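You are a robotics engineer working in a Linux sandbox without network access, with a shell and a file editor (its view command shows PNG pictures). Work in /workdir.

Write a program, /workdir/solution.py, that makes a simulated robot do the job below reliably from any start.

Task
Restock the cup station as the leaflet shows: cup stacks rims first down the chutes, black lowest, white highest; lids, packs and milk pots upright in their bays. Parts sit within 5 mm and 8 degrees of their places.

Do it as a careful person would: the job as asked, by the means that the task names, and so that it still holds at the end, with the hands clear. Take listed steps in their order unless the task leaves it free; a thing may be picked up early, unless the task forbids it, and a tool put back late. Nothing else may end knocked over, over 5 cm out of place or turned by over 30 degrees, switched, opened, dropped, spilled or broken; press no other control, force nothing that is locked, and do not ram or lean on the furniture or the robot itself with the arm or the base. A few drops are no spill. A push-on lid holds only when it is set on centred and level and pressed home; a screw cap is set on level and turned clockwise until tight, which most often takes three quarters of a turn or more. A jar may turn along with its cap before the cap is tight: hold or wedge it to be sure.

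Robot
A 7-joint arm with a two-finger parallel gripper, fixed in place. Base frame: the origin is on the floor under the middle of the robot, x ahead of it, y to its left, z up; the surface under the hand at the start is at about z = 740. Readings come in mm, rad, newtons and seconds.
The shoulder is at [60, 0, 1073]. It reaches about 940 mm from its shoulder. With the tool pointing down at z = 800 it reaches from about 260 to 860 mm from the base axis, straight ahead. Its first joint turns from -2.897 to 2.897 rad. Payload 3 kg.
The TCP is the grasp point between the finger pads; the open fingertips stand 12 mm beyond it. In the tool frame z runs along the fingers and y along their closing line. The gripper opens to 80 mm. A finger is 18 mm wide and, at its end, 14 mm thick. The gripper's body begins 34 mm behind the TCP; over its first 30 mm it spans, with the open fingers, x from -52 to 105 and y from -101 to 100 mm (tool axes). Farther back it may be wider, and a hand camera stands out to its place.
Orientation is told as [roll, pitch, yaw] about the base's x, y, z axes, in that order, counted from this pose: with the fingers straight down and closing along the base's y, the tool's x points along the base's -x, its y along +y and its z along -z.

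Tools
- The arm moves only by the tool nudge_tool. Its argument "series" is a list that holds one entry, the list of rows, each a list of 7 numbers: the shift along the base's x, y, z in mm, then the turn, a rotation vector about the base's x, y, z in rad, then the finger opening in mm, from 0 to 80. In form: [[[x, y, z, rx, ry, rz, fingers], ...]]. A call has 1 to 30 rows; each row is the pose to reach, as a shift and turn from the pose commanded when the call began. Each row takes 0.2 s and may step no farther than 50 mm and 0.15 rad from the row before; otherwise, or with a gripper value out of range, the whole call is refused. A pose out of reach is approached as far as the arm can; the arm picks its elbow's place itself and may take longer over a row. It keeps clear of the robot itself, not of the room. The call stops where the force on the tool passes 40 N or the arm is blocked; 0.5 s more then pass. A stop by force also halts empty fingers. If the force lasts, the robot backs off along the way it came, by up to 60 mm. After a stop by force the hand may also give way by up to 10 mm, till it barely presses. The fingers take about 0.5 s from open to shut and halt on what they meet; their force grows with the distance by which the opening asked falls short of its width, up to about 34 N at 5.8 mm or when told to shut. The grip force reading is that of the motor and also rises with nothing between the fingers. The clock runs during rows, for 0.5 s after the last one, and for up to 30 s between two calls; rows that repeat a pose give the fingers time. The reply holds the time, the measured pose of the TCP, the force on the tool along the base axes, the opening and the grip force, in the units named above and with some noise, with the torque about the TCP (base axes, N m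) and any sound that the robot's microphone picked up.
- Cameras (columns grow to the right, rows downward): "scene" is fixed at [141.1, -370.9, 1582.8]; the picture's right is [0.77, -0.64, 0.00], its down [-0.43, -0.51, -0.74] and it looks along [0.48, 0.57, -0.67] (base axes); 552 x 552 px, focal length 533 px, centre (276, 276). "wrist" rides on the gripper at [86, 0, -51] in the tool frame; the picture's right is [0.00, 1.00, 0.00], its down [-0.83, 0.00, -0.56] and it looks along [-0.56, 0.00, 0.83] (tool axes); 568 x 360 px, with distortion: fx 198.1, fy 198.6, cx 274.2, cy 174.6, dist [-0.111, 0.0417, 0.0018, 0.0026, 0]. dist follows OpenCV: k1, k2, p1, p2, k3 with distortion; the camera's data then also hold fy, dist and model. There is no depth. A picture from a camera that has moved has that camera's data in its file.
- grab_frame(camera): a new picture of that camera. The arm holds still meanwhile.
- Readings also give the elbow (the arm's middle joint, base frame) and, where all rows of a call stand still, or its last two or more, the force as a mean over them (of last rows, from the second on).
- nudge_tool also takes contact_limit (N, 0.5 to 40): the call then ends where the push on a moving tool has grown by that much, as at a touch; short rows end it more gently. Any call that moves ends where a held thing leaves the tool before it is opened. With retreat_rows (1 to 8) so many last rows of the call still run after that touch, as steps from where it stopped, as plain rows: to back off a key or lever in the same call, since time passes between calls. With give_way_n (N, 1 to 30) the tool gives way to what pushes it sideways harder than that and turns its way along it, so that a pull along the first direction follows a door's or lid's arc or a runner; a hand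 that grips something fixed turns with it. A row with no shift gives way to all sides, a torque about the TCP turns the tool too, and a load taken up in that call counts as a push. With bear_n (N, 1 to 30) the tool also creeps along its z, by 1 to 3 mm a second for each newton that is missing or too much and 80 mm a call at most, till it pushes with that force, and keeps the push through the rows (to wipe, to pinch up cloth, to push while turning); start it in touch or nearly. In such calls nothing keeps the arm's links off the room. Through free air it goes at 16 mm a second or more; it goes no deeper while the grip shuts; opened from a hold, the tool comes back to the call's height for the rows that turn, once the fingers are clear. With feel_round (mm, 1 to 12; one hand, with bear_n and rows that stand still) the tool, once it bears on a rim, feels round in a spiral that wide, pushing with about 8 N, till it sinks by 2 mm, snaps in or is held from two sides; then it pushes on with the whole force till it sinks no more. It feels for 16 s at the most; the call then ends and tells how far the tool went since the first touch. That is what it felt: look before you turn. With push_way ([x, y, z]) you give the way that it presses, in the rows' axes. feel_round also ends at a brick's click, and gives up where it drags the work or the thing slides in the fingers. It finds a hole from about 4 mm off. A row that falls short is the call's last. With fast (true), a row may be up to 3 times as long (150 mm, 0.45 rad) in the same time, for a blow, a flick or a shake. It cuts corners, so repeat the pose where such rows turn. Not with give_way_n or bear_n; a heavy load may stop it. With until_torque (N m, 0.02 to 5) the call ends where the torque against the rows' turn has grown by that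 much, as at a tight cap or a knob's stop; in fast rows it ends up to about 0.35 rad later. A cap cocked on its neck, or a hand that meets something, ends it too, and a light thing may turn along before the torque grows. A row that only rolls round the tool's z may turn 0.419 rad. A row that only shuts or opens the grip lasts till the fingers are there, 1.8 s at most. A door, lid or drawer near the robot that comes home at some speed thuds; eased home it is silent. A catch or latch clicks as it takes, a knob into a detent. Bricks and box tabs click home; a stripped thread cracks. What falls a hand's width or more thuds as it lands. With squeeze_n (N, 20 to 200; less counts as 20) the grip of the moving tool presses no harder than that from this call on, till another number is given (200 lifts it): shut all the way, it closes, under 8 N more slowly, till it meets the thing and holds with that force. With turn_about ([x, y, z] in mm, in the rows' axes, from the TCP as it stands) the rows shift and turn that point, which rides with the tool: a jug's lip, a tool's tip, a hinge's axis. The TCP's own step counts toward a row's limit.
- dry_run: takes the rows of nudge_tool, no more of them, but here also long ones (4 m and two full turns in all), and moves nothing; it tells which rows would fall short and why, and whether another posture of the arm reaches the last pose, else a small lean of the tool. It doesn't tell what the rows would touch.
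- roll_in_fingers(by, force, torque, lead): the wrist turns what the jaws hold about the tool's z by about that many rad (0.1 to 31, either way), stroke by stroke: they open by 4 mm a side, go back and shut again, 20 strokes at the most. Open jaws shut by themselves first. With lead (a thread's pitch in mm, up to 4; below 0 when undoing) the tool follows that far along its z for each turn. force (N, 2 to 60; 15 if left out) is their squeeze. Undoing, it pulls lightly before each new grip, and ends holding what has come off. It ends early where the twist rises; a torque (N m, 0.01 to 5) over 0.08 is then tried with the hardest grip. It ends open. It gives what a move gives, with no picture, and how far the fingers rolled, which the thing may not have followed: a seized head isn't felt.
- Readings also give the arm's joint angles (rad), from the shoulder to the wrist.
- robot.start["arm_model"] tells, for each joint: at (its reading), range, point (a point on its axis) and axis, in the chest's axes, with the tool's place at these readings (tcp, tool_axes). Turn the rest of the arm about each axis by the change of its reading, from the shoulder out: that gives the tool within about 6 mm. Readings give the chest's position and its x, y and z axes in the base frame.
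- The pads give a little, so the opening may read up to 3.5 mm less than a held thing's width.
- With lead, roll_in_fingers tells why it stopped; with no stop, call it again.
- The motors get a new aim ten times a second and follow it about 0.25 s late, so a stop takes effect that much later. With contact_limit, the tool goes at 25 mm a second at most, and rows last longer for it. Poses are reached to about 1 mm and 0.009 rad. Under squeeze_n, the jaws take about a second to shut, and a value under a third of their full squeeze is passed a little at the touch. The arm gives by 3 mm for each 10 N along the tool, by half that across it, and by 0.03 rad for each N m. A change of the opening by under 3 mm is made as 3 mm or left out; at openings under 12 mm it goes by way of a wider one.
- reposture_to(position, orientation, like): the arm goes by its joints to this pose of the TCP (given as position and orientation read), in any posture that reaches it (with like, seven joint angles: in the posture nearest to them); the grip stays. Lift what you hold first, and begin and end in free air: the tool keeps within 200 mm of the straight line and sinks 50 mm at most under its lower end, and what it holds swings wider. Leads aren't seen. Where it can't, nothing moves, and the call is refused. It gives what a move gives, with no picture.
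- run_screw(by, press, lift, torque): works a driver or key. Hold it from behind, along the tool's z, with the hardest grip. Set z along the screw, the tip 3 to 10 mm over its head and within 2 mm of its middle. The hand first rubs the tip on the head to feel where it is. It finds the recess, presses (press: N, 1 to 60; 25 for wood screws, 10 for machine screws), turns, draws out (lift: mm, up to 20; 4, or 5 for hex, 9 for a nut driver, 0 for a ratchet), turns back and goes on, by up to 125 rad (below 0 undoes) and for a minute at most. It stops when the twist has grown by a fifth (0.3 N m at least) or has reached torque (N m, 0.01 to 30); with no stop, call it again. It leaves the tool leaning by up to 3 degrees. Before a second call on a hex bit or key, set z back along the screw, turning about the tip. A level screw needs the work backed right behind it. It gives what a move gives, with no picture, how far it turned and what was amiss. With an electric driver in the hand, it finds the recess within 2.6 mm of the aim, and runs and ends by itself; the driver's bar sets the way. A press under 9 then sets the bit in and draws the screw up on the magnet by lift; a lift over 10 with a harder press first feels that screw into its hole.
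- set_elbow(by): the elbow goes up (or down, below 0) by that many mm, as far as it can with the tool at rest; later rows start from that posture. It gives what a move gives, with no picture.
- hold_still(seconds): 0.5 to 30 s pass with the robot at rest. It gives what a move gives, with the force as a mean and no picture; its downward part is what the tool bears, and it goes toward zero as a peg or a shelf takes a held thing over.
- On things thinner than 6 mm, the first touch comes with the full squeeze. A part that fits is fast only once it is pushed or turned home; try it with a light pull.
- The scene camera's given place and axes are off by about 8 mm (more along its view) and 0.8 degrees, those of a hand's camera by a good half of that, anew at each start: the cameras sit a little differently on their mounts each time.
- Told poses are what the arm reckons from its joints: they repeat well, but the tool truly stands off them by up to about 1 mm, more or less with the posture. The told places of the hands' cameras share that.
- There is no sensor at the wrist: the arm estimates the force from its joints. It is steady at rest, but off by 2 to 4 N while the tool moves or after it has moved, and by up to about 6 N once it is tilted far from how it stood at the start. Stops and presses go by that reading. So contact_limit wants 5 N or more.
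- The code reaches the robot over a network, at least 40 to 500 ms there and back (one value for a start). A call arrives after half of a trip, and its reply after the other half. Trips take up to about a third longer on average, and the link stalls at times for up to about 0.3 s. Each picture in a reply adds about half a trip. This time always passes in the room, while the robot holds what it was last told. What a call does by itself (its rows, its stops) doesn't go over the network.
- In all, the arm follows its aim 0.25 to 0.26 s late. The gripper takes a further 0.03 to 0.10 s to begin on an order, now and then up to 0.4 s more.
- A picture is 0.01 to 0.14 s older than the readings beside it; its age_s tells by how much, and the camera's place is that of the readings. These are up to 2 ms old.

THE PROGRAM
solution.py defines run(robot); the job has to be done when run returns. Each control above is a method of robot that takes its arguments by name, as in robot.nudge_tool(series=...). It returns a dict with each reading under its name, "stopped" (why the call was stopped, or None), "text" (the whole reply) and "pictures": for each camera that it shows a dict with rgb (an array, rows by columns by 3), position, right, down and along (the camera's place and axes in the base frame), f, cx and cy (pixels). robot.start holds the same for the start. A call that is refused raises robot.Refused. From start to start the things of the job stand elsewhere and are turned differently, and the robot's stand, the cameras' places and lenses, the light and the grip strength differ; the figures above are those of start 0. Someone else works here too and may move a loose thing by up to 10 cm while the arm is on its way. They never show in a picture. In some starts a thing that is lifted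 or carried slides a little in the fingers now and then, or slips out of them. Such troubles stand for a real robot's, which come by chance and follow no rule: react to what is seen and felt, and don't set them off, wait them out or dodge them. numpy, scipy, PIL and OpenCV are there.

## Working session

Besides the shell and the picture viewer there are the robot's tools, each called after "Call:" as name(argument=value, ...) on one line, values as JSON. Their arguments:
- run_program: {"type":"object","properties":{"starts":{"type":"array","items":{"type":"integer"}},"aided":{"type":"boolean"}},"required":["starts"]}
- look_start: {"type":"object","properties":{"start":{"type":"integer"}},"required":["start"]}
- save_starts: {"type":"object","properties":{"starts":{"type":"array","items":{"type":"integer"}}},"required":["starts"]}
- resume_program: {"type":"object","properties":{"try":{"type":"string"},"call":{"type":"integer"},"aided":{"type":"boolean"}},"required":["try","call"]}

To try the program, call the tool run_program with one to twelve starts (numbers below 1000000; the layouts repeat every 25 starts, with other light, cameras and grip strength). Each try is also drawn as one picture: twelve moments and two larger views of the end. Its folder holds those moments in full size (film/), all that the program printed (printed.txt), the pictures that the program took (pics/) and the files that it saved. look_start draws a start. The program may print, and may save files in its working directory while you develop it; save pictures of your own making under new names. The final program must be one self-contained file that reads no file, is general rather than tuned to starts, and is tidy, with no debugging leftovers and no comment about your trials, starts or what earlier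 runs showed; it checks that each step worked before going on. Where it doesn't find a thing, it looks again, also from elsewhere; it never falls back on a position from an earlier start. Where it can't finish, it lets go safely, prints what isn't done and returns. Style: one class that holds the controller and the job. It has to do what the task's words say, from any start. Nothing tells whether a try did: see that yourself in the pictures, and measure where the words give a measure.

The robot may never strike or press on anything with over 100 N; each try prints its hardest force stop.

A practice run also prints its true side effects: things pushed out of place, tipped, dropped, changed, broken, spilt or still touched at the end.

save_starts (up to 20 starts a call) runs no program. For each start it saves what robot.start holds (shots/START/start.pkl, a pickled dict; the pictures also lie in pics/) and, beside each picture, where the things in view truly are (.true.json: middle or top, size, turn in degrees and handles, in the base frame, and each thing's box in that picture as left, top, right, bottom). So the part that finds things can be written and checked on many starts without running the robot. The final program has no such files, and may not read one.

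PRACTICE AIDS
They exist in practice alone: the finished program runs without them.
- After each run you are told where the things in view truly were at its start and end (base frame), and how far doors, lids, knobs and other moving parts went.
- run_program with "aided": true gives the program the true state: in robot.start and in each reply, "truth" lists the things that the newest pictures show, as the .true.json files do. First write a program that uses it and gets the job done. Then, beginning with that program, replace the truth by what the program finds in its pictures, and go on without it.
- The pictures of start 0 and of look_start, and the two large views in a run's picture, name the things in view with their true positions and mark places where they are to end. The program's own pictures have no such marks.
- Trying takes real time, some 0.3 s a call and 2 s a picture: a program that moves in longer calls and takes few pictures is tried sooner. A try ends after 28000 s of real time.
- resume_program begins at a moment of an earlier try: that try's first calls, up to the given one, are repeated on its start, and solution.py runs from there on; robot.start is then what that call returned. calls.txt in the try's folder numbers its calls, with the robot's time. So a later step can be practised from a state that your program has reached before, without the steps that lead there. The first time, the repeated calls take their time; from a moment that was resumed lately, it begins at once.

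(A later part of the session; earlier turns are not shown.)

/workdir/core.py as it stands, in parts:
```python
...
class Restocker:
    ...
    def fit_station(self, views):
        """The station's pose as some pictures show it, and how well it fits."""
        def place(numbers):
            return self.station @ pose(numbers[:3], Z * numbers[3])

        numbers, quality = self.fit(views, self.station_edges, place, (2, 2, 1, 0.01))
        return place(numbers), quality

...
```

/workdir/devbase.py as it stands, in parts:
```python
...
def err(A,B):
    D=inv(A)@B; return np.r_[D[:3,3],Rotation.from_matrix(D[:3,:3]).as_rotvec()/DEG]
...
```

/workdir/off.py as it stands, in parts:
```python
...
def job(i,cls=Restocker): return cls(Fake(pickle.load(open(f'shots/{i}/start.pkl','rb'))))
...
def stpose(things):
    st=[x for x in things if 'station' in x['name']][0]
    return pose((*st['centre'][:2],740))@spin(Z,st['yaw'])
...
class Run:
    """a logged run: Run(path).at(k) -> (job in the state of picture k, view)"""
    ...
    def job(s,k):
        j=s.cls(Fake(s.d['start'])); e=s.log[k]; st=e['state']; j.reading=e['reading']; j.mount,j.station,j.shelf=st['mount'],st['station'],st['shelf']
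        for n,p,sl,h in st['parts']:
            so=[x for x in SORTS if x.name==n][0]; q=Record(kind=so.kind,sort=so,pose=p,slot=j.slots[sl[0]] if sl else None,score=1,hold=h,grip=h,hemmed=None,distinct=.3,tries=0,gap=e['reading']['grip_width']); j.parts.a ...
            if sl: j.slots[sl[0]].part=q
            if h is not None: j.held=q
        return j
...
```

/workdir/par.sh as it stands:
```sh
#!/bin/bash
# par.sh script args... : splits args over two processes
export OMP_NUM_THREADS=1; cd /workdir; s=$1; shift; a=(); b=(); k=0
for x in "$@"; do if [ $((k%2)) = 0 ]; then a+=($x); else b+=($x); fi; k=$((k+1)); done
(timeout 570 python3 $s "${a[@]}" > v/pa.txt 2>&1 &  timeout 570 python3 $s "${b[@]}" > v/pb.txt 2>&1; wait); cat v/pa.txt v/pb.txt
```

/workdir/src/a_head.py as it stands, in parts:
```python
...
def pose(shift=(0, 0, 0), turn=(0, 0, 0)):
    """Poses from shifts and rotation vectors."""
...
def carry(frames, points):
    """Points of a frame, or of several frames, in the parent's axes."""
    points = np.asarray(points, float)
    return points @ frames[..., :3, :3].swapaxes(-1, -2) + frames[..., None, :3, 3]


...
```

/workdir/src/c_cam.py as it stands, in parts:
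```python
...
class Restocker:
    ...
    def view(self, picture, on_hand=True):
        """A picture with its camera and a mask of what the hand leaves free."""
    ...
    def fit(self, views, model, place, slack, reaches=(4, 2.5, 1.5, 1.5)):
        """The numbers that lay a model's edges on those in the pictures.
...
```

```bash
cd /workdir && cat > r8.py <<'E'
from r2 import *
for n in sys.argv[1:]:
    r=Run(n); j=r.job(15); ks=[k for k,e in enumerate(r.log[:110]) if k<15 or 'aim' in e['tag']][:45]
    vs=[r.view(j,k) for k in ks]; E=np.array([inv(v.tool)@v.told for v in vs]); mean=E[:,:3,3].mean(0); m0,s0=j.mount,j.station; j.parts=[]
    D=np.array([v.told[:3,3]-carry(v.tool,[mean])[0] for v in vs])
    print(n,'cam in tool',mean,'sd',E[:,:3,3].std(0),'world mean',D.mean(0),'sd',D.std(0))
    for mode in ('cam','tool'):
        if mode=='tool':
            for v in vs: v.told[:3,3]=carry(v.tool,[mean])[0]
        j.mount,j.station=m0,s0; cs=vs[:7]+vs[9:13]
        slack=np.array([4,4,4,.012,.012,.012,10,10,.05])
        def place(x):
            j.mount=m0@pose(x[:3],x[3:6]); j.station=s0@pose((*x[6:8],0),Z*x[8]); return j.station
        x,q=j.fit(cs,j.station_edges,place,slack); place(x)
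        F=[j.fit_station([v]) for v in vs[:7]+vs[15:]]; R=np.array([err(j.station,f) for f,qq in F if qq>.5])
        st=stpose(r.log[0]['truth']) if r.log[0]['truth'] else j.station
        print('  ',mode,round(q,3),'mount',j.mount[:3,3],'per-view mean',R.mean(0)[:3],'sd',R.std(0)[:3])
E
./par.sh r8.py 013_start{6,7,8,9} 012_start{2,3}
```

```text
013_start6 cam in tool [ 86.55   0.25 -50.12] sd [0.59 0.57 0.24] world mean [-0.6  -0.16 -0.02] sd [0.28 0.45 0.24]
   cam 0.877 mount [ 3.84 -4.9  -0.69] per-view mean [0.07 0.03 0.03] sd [0.25 0.31 0.31]
   tool 0.873 mount [ 3.64 -4.59 -0.59] per-view mean [ 0.07 -0.01  0.13] sd [0.48 0.41 0.37]
013_start8 cam in tool [ 86.63   0.32 -50.05] sd [0.42 0.35 0.26] world mean [-0.29 -0.07 -0.07] sd [0.4  0.25 0.23]
   cam 0.862 mount [-1.67 -1.17 -1.04] per-view mean [ 0.04 -0.16  0.25] sd [0.35 0.26 0.34]
   tool 0.864 mount [-1.93 -0.77 -0.89] per-view mean [-0.1  -0.09  0.32] sd [0.23 0.32 0.31]
012_start2 cam in tool [ 85.73   0.48 -50.06] sd [0.47 0.42 0.26] world mean [ 0.34  0.04 -0.01] sd [0.38 0.38 0.26]
   cam 0.866 mount [3.72 1.56 5.18] per-view mean [ 0.15 -0.15  0.28] sd [0.18 0.24 0.4 ]
   tool 0.868 mount [2.87 0.83 5.04] per-view mean [ 0.1  -0.02  0.21] sd [0.26 0.37 0.58]
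013_start7 cam in tool [ 86.35  -0.31 -50.1 ] sd [0.56 0.59 0.28] world mean [-0.56  0.34 -0.05] sd [0.38 0.33 0.22]
   cam 0.891 mount [-0.58  3.19 -2.76] per-view mean [-0.02 -0.2   0.47] sd [0.36 0.33 0.3 ]
   tool 0.879 mount [-0.08  3.33 -2.71] per-view mean [-0.12 -0.32  0.45] sd [0.48 0.37 0.28]
013_start9 cam in tool [ 86.7   -0.12 -50.07] sd [0.48 0.48 0.28] world mean [-0.4  -0.13 -0.08] sd [0.39 0.33 0.32]
   cam 0.867 mount [ 3.95  0.68 -0.01] per-view mean [-0.05 -0.12  0.03] sd [0.38 0.35 0.24]
   tool 0.866 mount [3.96 0.94 0.2 ] per-view mean [-0.22 -0.1   0.07] sd [0.43 0.47 0.34]
012_start3 cam in tool [ 86.77  -0.03 -50.25] sd [0.36 0.43 0.29] world mean [-0.31  0.01 -0.11] sd [0.31 0.33 0.29]
   cam 0.851 mount [4.37 0.98 3.56] per-view mean [0.02 0.09 0.15] sd [0.36 0.29 0.26]
   tool 0.843 mount [4.47 1.59 3.83] per-view mean [-0.02  0.21  0.3 ] sd [0.42 0.28 0.32]
```

```bash
cd /workdir; ls; wc -l src/*.py; cat build.sh; cat devbase.py
```

```text
base.py
build.sh
cal.pkl
cal5.npy
cal6.npy
col.py
core.py
dev1.py
dev2.py
devbase.py
ed.py
ex1.py
ex2.py
ex3.py
ex4.py
exlib.py
g0.py
kin.py
lf.py
m1.py
mont.py
o1.py
o10.py
o11.py
o12.py
o2.py
o3.py
o4.py
o5.py
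o6.py
o7.py
o8.py
o9.py
off.py
p1.py
p10.py
p11.py
p2.py
p3.py
p4.py
p5.py
p6.py
p7.py
p8.py
p9.py
par.sh
pics
q1.py
q10.py
q11.py
q12.py
q2.py
q3.py
q4.py
q5.py
q6.py
q7.py
q8.py
q9.py
r1.py
r2.py
r3.py
r4.py
r5.py
r6.py
r7.py
r8.py
runp1.sh
runs
shots
solution.py
src
src_old1
start0
t1.py
t2.py
t3.py
t4.py
t5.py
t6.py
t7.py
t8.py
tb.py
tl.py
v
  177 src/a_head.py
  151 src/b_model.py
  183 src/c_cam.py
  123 src/d_arm.py
  131 src/e_path.py
  140 src/f_station.py
  181 src/g_parts.py
  224 src/h_plan.py
  164 src/i_hand.py
  112 src/j_job.py
    4 src/z_run.py
 1590 total
#!/bin/bash
# usage: build.sh [dev files...]
cd /workdir; cat src/[a-y]_*.py > core.py
if [ $# -gt 0 ]; then cat core.py "$@" > solution.py; fi


import pickle, time, sys, traceback
np.set_printoptions(precision=1,suppress=True,linewidth=200)
def err(A,B):
    D=inv(A)@B; return np.r_[D[:3,3],Rotation.from_matrix(D[:3,:3]).as_rotvec()/DEG]
class Logged(Restocker):
    def __init__(s,robot):
        s.log=[]; s.notes=[]; s.t0=time.time(); super().__init__(robot)
    def note(s,*a):
        s.notes.append(f'[{len(s.log)}] '+' '.join(str(round(float(x),2) if isinstance(x,(float,np.floating)) else x) for x in a))
    def at(s,p): return carry(inv(s.station),[p[:3,3]])[0].round()
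    def state(s):
        return dict(mount=s.mount,station=s.station,home=s.home,shelf=s.shelf,lost=[(p.sort.name,p.pose) for p in s.lost],parts=[(p.sort.name,p.pose,[k for k,q in enumerate(s.slots) if q is p.slot],p.hold if p is s.held else None) for p in s.parts])
    def look(s):
        if s.held: s.held.pose=s.tool()@s.held.hold
        r=s.robot.grab_frame(camera="wrist"); p=r['pictures']['wrist']; v=s.view(p); v.truth=r.get('truth'); v.n=len(s.log)
        f=sys._getframe(1); names=[]
        while f and len(names)<4: names.append(f.f_code.co_name); f=f.f_back
        s.log.append(dict(tag=' '.join(names),picture={k:x for k,x in p.items() if k!='rgb'},reading={k:x for k,x in s.reading.items() if k not in('pictures','truth')},truth=r.get('truth'),state=s.state()))
        return v
    def sight_load(s,view,*a,**k):
        q=super().sight_load(view,*a,**k); p=s.held
        s.note('  load',q,err(PADS,p.hold@inv(p.nominal)@PADS),s.reading['grip_width']); return q
    def fit_station(s,views):
        f,q=super().fit_station(views); s.note('  stat',q,err(s.station,f)[[0,1,2,5]]); return f,q
    def presence(s,part,view):
        q=super().presence(part,view)
        if q<0.4: s.note('  faint',part.sort.name,s.at(part.pose),q)
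        return q
    def heed(s,r):
        if r['stopped']: s.note('  STOP',r['stopped'][:70],r['wrist_force'],s.at(pose(r['position'])))
        super().heed(r)
    def grip(s,o):
        w=super().grip(o)
        if o==0: s.note('  width',w)
        return w
    def take(s,plan):
        part=plan.part; part.nominal=plan.hold; g=inv(plan.hold)@PADS@inv(DOWN); a=Rotation.from_matrix(g[:3,:3]).as_euler('ZYX',degrees=True)
        s.note('TAKE' if s.errand else 'RESCUE',part.sort.name,s.at(part.pose),'room',plan.room,'level',g[2,3],'skew/lean/roll',a,'q',plan.joints)
        return super().take(plan)
    def put(s,slot,plan):
        s.note('PUT',[k for k,q in enumerate(s.slots) if q is slot],'room',plan.room,'q',plan.joints); return super().put(slot,plan)
    def set_down(s):
        p=s.held; s.note('SET DOWN'); super().set_down(); s.note('  at',s.at(p.pose))
    def slide_station(s,goal):
        s.note('SLIDE',err(s.home,goal)); super().slide_station(goal)
    def find_parts(s,views):
        old=list(s.parts); super().find_parts(views)
        s.note('FOUND',len(s.parts),[(p.sort.name,s.at(p.pose).tolist(),round(p.score,2),round(p.pose[2,2],1)) for p in s.parts if not any(p is o for o in old)] if old else min(p.score for p in s.parts))
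    def report(s,t):
        s.note('SETBACK',t); print(f'[{len(s.log)}]',str(t)[:70],end='; ')
    def save(s):
        pickle.dump(dict(start={k:x for k,x in s.robot.start.items() if k!='pictures'},log=s.log,end=s.state()),open('log.pkl','wb'))
        open('notes.txt','w').write('\n'.join(s.notes)+'\n')
Job=Logged
def run(robot):
    j=Job(robot)
    try: j.restock()
    except Exception as e: j.note('ERR',traceback.format_exc()); print('ERR',repr(e))
    j.save(); print('filled',sum(bool(x.part) for x in j.slots),round(time.time()-j.t0),j.reading['clock'])
```

```bash
cd /workdir; cat src/a_head.py src/b_model.py
```

```text
"""Restocks the cup station as its leaflet shows.

The hand camera finds the station and the parts. Each part is then picked and
put in its place along paths that are checked against a model of the table,
and each step is verified by a picture or by the readings of the gripper.

Lengths are in mm and poses are 4 x 4 matrices. The station's frame lies on the
table under its middle, with x to the right, y to the back and z up; a part's
frame lies in the middle of its foot.
"""
from copy import copy
from itertools import product
from types import SimpleNamespace as Record

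import cv2
import numpy as np
from numpy.linalg import inv, norm
from scipy.ndimage import gaussian_filter1d, map_coordinates
from scipy.optimize import least_squares
from scipy.sparse.csgraph import dijkstra
from scipy.spatial import ConvexHull
from scipy.spatial.transform import Rotation

X, Y, Z = np.eye(3)
DEG = np.pi / 180


def pose(shift=(0, 0, 0), turn=(0, 0, 0)):
    """Poses from shifts and rotation vectors."""
    shift, turn = np.broadcast_arrays(np.asarray(shift, float), np.asarray(turn, float))
    result = np.zeros(shift.shape[:-1] + (4, 4))
    rotation = Rotation.from_rotvec(np.array(turn).reshape(-1, 3))
    result[..., :3, :3] = rotation.as_matrix().reshape(shift.shape + (3,))
    result[..., :3, 3] = shift
    result[..., 3, 3] = 1
    return result


def spin(axis, degrees):
    """Poses that turn about an axis."""
    return pose(turn=np.multiply.outer(np.multiply(degrees, DEG), axis))


def carry(frames, points):
    """Points of a frame, or of several frames, in the parent's axes."""
    points = np.asarray(points, float)
    return points @ frames[..., :3, :3].swapaxes(-1, -2) + frames[..., None, :3, 3]


def difference(start, end):
    """The shift and the rotation vector that lead from one pose to another."""
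    turn = end[..., :3, :3] @ start[..., :3, :3].swapaxes(-1, -2)
    axis = turn[..., [2, 0, 1], [1, 2, 0]] - turn[..., [1, 2, 0], [2, 0, 1]]
    angle = np.arctan2(norm(axis, axis=-1), np.einsum("...ii", turn) - 1)
    return end[..., :3, 3] - start[..., :3, 3], unit(axis) * angle[..., None]


def apart(first, second):
    """How unlike two poses are: their distance, with a mm added for each degree."""
    shift, turn = difference(first, second)
    return norm(shift, axis=-1) + norm(turn, axis=-1) / DEG


def unit(vectors):
    return vectors / (norm(vectors, axis=-1, keepdims=True) + 1e-12)


def lattice(xs, ys, zs):
    return np.array(list(product(xs, ys, zs)), float)


def ring(radius, z, count=16):
    angles = np.arange(count) * 2 * np.pi / count
    return np.c_[radius * np.cos(angles), radius * np.sin(angles), np.full(count, z)]


def bounded(corners, planes):
    return Record(corners=corners, planes=planes, low=corners.min(0), high=corners.max(0))


def solid(*corners):
    """The convex solid round some points; bevel planes make distances true at its edges."""
    corners = np.vstack(corners)
    bevels = unit(np.delete(lattice(*[(-1, 0, 1)] * 3), 13, axis=0))
    normals = np.unique(np.vstack([ConvexHull(corners).equations[:, :3], bevels]).round(6), axis=0)
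    return bounded(corners, np.c_[normals, -(corners @ normals.T).max(0)])


def block(xs, ys, zs):
    return solid(lattice(xs, ys, zs))


def moved(frame, solids):
    back = inv(frame)
    return [bounded(carry(frame, s.corners), s.planes @ back) for s in solids]


def skin(solids, step):
    """Points that cover the surface of some solids."""
    points = []
    for s in solids:
        for a, b, c in s.corners[ConvexHull(s.corners).simplices]:
            n = int(max(norm(b - a), norm(c - a), norm(c - b)) / step * 2) + 1
            u, v = np.mgrid[:n + 1, :n + 1].reshape(2, -1, 1) / n
            points.append((a + u * (b - a) + v * (c - a))[(u + v)[:, 0] < 1.001])
    points = np.vstack([s.corners for s in solids] + points)
    return points[np.unique((points / step).round(), axis=0, return_index=True)[1]]


def clearance(points, solids, limit):
    """For each set of points, how far it stays from the solids, up to a limit."""
    least = np.full(len(points), float(limit))
    points = np.ascontiguousarray(points.transpose(2, 0, 1), np.float32)
    low, high = points.min(2).T, points.max(2).T
    for s in solids:
        floor, top = np.float32(s.low - limit), np.float32(s.high + limit)
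        sets = np.flatnonzero(((high > floor) & (low < top)).all(1) & (least > -5))
        if len(sets):
            near = points[:, sets]
            rows, columns = np.nonzero(((near > floor[:, None, None]) & (near < top[:, None, None])).all(0))
            planes = np.float32(s.planes)
            gaps = (planes[:, :3] @ near[:, rows, columns] + planes[:, 3:]).max(0)
            np.minimum.at(least, sets[rows], gaps.astype(float))
    return least


def first_hit(eye, rays, solids):
    """At what multiple of their length rays from the eye enter a solid; infinity where they miss."""
    result = np.full(len(rays), np.inf)
    for s in solids:
        rate = rays @ s.planes[:, :3].T + 1e-9
        cross = -(s.planes @ np.r_[eye, 1]) / rate
        enter, leave = np.where(rate < 0, cross, 0).max(1), np.where(rate > 0, cross, np.inf).min(1)
        result = np.where(enter < leave, np.minimum(result, enter), result)
    return result


def hidden(eye, points, solids):
    """Which of the points a solid hides from the eye."""
    low, high = np.vstack([points, eye]).min(0), np.vstack([points, eye]).max(0)
    near = [s for s in solids if (s.low <= high).all() and (s.high >= low).all()]
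    return first_hit(eye, points - eye, near) < 0.985


def sample(image, pixels):
    """The values of a picture between its pixels."""
    if image.ndim == 3:
        return np.stack([sample(image[..., k], pixels) for k in range(image.shape[2])], -1)
    return map_coordinates(image, [pixels[..., 1], pixels[..., 0]], order=1, mode="nearest")


def edge(corners, contrast=0, step=4.0, closed=True):
    """Samples along a line that has its inside on the left, as seen by the camera.

    Each row holds a point, the line's direction and the contrast: 1 where the
    inside is the lighter, -1 where it is the darker and 0 where it may be either.
    """
    corners = np.asarray(corners, float)
    if closed:
        corners = np.vstack([corners, corners[:1]])
    legs = np.diff(corners, axis=0)
    ends = np.cumsum(norm(legs, axis=1))
    count = max(2, int(ends[-1] / step))
    along = (np.arange(count) + 0.5) * ends[-1] / count
    leg = np.searchsorted(ends, along)
    way = unit(legs[leg])
    return np.c_[corners[leg + 1] - way * (ends[leg] - along)[:, None], way, np.full(count, contrast)]


def silhouette(corners, eye, contrast=0, step=4.0):
    """The outline of a convex body as seen from a point."""
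    ahead = unit(corners.mean(0) - eye)
    right = unit(np.cross(ahead, (0.1, 0.2, 1)))
    rays = corners - eye
    flat = rays @ np.array([right, np.cross(right, ahead)]).T / np.maximum(rays @ ahead, 1)[:, None]
    return edge(corners[ConvexHull(flat).vertices], contrast, step)


TABLE = 740.0
AMPLE_ROOM, LEAST_ROOM = 12, 2
PICK_GAP, RELEASE_GAP = 16, 7
LIKENESS = 0.3
PATIENCE = 12
SAG = 0.22
PROBES = pose([(0, 0, 0), (0, 0, 0), (1.5, 0, 0), (-1.5, 0, 0), (0, 1.5, 0), (0, -1.5, 0)])
DOWN = spin(Y, 180)
LEVERS = np.array([600, 600, 450, 450, 250, 250, 100])

# The hand, in the tool's frame.
CAMERA = np.array([86.0, 0, -51])
PADS = pose(8 * Z)
FINGER = [block((-9, 9), (0, 14), (-7, 12)),
          solid(lattice((-9, 9), (0, 14), [-7]), lattice((-10.5, 10.5), (8, 26), (-24, -35)))]
PALM = [solid(lattice((-18, 18), (-94, 94), [-35]), lattice((-21, 21), (-101, 101), [-46]),
              lattice((-27, 27), (-103, 103), [-75]), lattice((-32, 32), (-100, 103), [-115])),
        block((-52, -26), (-16, 16), (-82, -46)),
        solid(lattice((78, 98), (-15, 15), [-44]), lattice((68, 106), (-15, 15), [-60]),
              lattice((50, 102), (-15, 15), [-80]), lattice((28, 50), (-6, 6), [-100])),
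        block((-35, 35), (-92, -30), (-145, -110)),
        solid(ring(46, -98), ring(46, -285))]
FINGER_POINTS = skin(FINGER, 5)
PALM_POINTS = np.vstack([skin(PALM[:3], 9), skin(PALM[3:], 22)])

# The station.
TOWER_FACES = (-206.2, -141.4, 141.4, 206.2)
TOWER_SIDE = ((-102.4, 8), (-102.2, 81), (-92.4, 89), (-41.8, 98.7), (-35.3, 106),
              (-53.8, 128.6), (-44.5, 137), (4.7, 146), (13, 154.3),
              (-6.4, 176.4), (3.4, 185), (52.2, 193.6), (108.8, 147.7), (108.7, 8))
TIERS = (TOWER_SIDE[:4] + ((108.7, 99), (108.7, 8)),
         TOWER_SIDE[5:8] + ((108.8, 147.7), (108.7, 50), (12, 50)),
         TOWER_SIDE[9:13] + ((60, 100),))
TOWERS = [solid([(x, y, z) for x in faces for y, z in tier])
          for faces in (TOWER_FACES[:2], TOWER_FACES[2:]) for tier in TIERS]
PLATE_TOP = 20.2
PLATE = block((-105, 105), (-108.3, -62.5), (0, PLATE_TOP))
PACK_BAYS = block((-105.5, 105.5), (10.5, 63), (0, 76.5))
LID_BAYS = ([block((x - 1.2, x + 1.2), (-60, 11), (0, 36.5)) for x in (-104, -34.6, 34.6, 104)]
            + [block((-105, 105), (-60, -57.5), (0, 36.5))])
FOOT = block((-208.8, 208.8), (-112, 109), (0, 7.4))
STATION = TOWERS + [PACK_BAYS, PLATE, FOOT] + LID_BAYS
STATION_POINTS = skin(STATION, 15)
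DIVIDER = pose((0, 36.7, 74.5)) @ spin(Z, 90) @ DOWN
WELL_RADIUS = 17.1
WELLS = lattice((-74.85, -24.95, 24.95, 74.85), [-85.9], [PLATE_TOP])

# The pictures of the station and of the table round it: a point, the camera's distance, side and tilt.
STATION_SHOTS = [((0, -86, 20), *shot) for shot in (
    (310, 0, 0), (290, -70, 20), (290, 70, 20), (340, 125, 5), (230, 0, 20), (330, 0, -20), (340, -125, 5))]
TABLE_SPOTS = [(x, y, 50) for x, y in (
    (-400, 150), (-400, -60), (-300, -230), (0, -230), (0, 100), (300, -230), (400, -60), (400, 150))]

# The shelf with the leaflet, from the middle of its front edge, and the walls round the table.
SHELF_BOARD = block((-226, 226), (0, 190), (88.5, 103.5))
LEAFLET = np.array([(-210, 21, 104), (210, 21, 104), (210, 168, 362), (-210, 168, 362)], float)
SHELF = [SHELF_BOARD, solid(LEAFLET, LEAFLET * (1, 0, 1) + 190 * Y)]
SHELF += [block((x - 8, x + 8), (8, 190), (0, 89)) for x in (-200, 200)]
SHELF_ZONE = solid([(x, y, z) for x in (-330, 330)
                    for y, z in ((120, 0), (120, 130), (300, 390), (500, 390), (500, 0))])
WALLS = [block((-900, 900), (300, 600), (0, 1200)),
         block((-1000, -690), (-300, 600), (0, 1200)), block((690, 1000), (-300, 600), (0, 1200))]

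# Paints: ranges of lightness and of warmth (red less blue), both against the table's colour.
BLACK = (0, 0.24, -0.45, 0.3)
BROWN = (0.18, 0.55, 0.4, 0.85)
WHITE = (0.5, 3, -0.17, 0.15)
GREY = (0.28, 1.2, -0.17, 0.22)
WOOD = (0.28, 1.0, 0.17, 0.58)
YELLOW = (0.15, 0.8, 0.6, 2)
GOLD = (0, 0.55, 0.3, 2)
NAVY = (0, 0.55, -3, -0.35)
BLUE = (0.35, 3, -2, -0.2)


def turned(*profile):
    """A round solid from pairs of radius and height."""
    return solid(*(ring(radius, z, 36) for radius, z in profile))


def facing(points, normals):
    """A patch of surface: rows of a point and its normal."""
    return np.c_[points, unit(np.broadcast_to(normals, points.shape))]


def band(radius, *heights):
    points = np.vstack([ring(radius, z) for z in heights])
    return facing(points, points * (1, 1, 0) / radius + 0.1 * Z)


CUP = Record(name="cup stack", height=135.5, width=44, gaps=(37, 50), taper=0.214, disc=(19.1, 135.5),
             solids=[solid(ring(28.6, 0), ring(28.6, 70), ring(19.5, 135.5))],
             bodies=[turned((28, 0), (28, 68)), turned((26.2, 69), (19.1, 135.5))],
             marks=[ring(19.1, 135.5, 36)])
LID = Record(name="lid stack", height=45.5, width=61, gaps=(54, 65), taper=0, disc=(25.5, 45),
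             solids=[solid(ring(31, 0), ring(31, 39), ring(25.5, 45.5))],
             bodies=[turned((30.2, 0), (30.4, 38)), turned((26.9, 39), (25, 45.5))],
             marks=[ring(25, 45.5, 36)])
POT = Record(name="pot", height=26, width=38, gaps=(31, 42), taper=0, disc=(16.7, 25.9),
             solids=[solid(ring(14, 0), ring(19.4, 22), ring(19.4, 26))],
             bodies=[turned((14.1, 0), (17.3, 24.5)), turned((18.7, 25.2), (18.8, 26))],
             marks=[ring(16.75, 26, 36)])
BOX = block((-14.25, 14.25), (-21.65, 21.65), (0, 58))
FILLING = block((-11.5, 11.5), (-18.5, 18.5), (58, 99))
PACK = Record(name="pack", height=99, width=37, gaps=(16, 46), taper=0, disc=None, solids=[BOX, FILLING],
              bodies=[BOX, FILLING], marks=[BOX.corners[[1, 5, 7, 3]]])
BOX_SIDES = np.vstack([facing(lattice([14.5 * side], (-14, 0, 14), (12, 26, 40)), side * X) for side in (-1, 1)]
                      + [facing(lattice((-8, 0, 8), [22 * side], (8, 16, 24)), side * Y) for side in (-1, 1)])
FILLING_CORE = facing(lattice((-5, 5), (-9, 0, 9), (68, 80)), 0 * Z)
LID_FACES = np.vstack([facing(ring(19, 45.5), Z), band(30.5, 20)])
for shape in (CUP, LID, POT, PACK):
    shape.points = skin(shape.solids, 10)


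def sort(name, kind, count, patches, ragged=False):
    """A sort of part; the outline of a ragged filling tells nothing."""
    return Record(name=f"{name} {kind.name}", kind=kind, count=count, patches=patches,
                  outlined=kind.bodies[:1] if ragged else kind.bodies)


CUPS = [sort(name, CUP, 2, [(band(23, 90, 105, 120), paint), (facing(ring(9, 135), Z), WHITE)])
        for name, paint in (("black", BLACK), ("brown", BROWN), ("white", WHITE))]
PACKS = [sort("stirrer", PACK, 2, [(BOX_SIDES, GREY), (FILLING_CORE, WOOD)]),
         sort("sugar", PACK, 2, [(BOX_SIDES, YELLOW), (FILLING_CORE, GOLD)], ragged=True),
         sort("coffee", PACK, 2, [(BOX_SIDES, NAVY), (FILLING_CORE, NAVY)], ragged=True)]
LIDS = [sort("black", LID, 2, [(LID_FACES, BLACK)]), sort("white", LID, 1, [(LID_FACES, WHITE)])]
MILK = sort("milk", POT, 4, [(facing(ring(13, 26), Z), BLUE)])
SORTS = CUPS + PACKS + LIDS + [MILK]

# How each kind is handled: the levels at which it may be held, the leans of the hand, its turns
# about its own axis, how deep its place is, and the poses over its seat at which it is let go.
ROUND = np.arange(0, 360, 6)
HANDLING = {
    CUP.name: Record(levels=(110, 122), leans=(0, 15, 30, 45, -15, -30, 60, 75), turns=ROUND, depth=100,
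                     releases=[(0, pose((0, 3.2, 2)))]),
    PACK.name: Record(levels=(74, 86), leans=(0, 10, -10, 20, -20, 32, -32), turns=(0, 180), depth=25,
                      releases=[(0, pose(Z))]),
    LID.name: Record(levels=(35,), leans=(0, -20, 20, -30, 30, 45), turns=ROUND, depth=29,
                     releases=[(0.2 * drop, pose(Z * drop)) for drop in (8, 15, 20, 24, 28)]
                     + [(5 + 0.15 * norm(slant), pose(28.5 * Z, DEG * np.array(slant)) @ pose(-4.5 * Z))
                        for slant in ((8, 8, 0), (8, -8, 0), (11, 11, 0), (11, -11, 0))]),
    POT.name: Record(levels=(23,), leans=(0, 15, -15, 25, -25, 35, -35), turns=ROUND, depth=9,
                     releases=[(0.4 * drop, pose(Z * drop)) for drop in (3, 6, 9, 12)])}

# What belongs where, step by step as in the leaflet.
STEPS = [[(cups, pose((x, y, z)) @ spin(X, 45) @ pose((0, 29.1, -99.7)))
          for cups, (y, z) in zip(CUPS, ((-102, 81), (-54, 129), (-6, 177)))] for x in (-173.8, 173.8)]
STEPS += [[(PACKS[k // 2], pose(((k - 2.5) * 34.7, 36.7, 52))) for k in (0, 1, 5, 4, 2, 3)],
          [(LIDS[x == 0], pose((x, -23.5, 8))) for x in (-69, 69, 0)],
          [(MILK, pose((x, y, 11))) for x, y, _ in WELLS[[0, 3, 1, 2]]]]
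```

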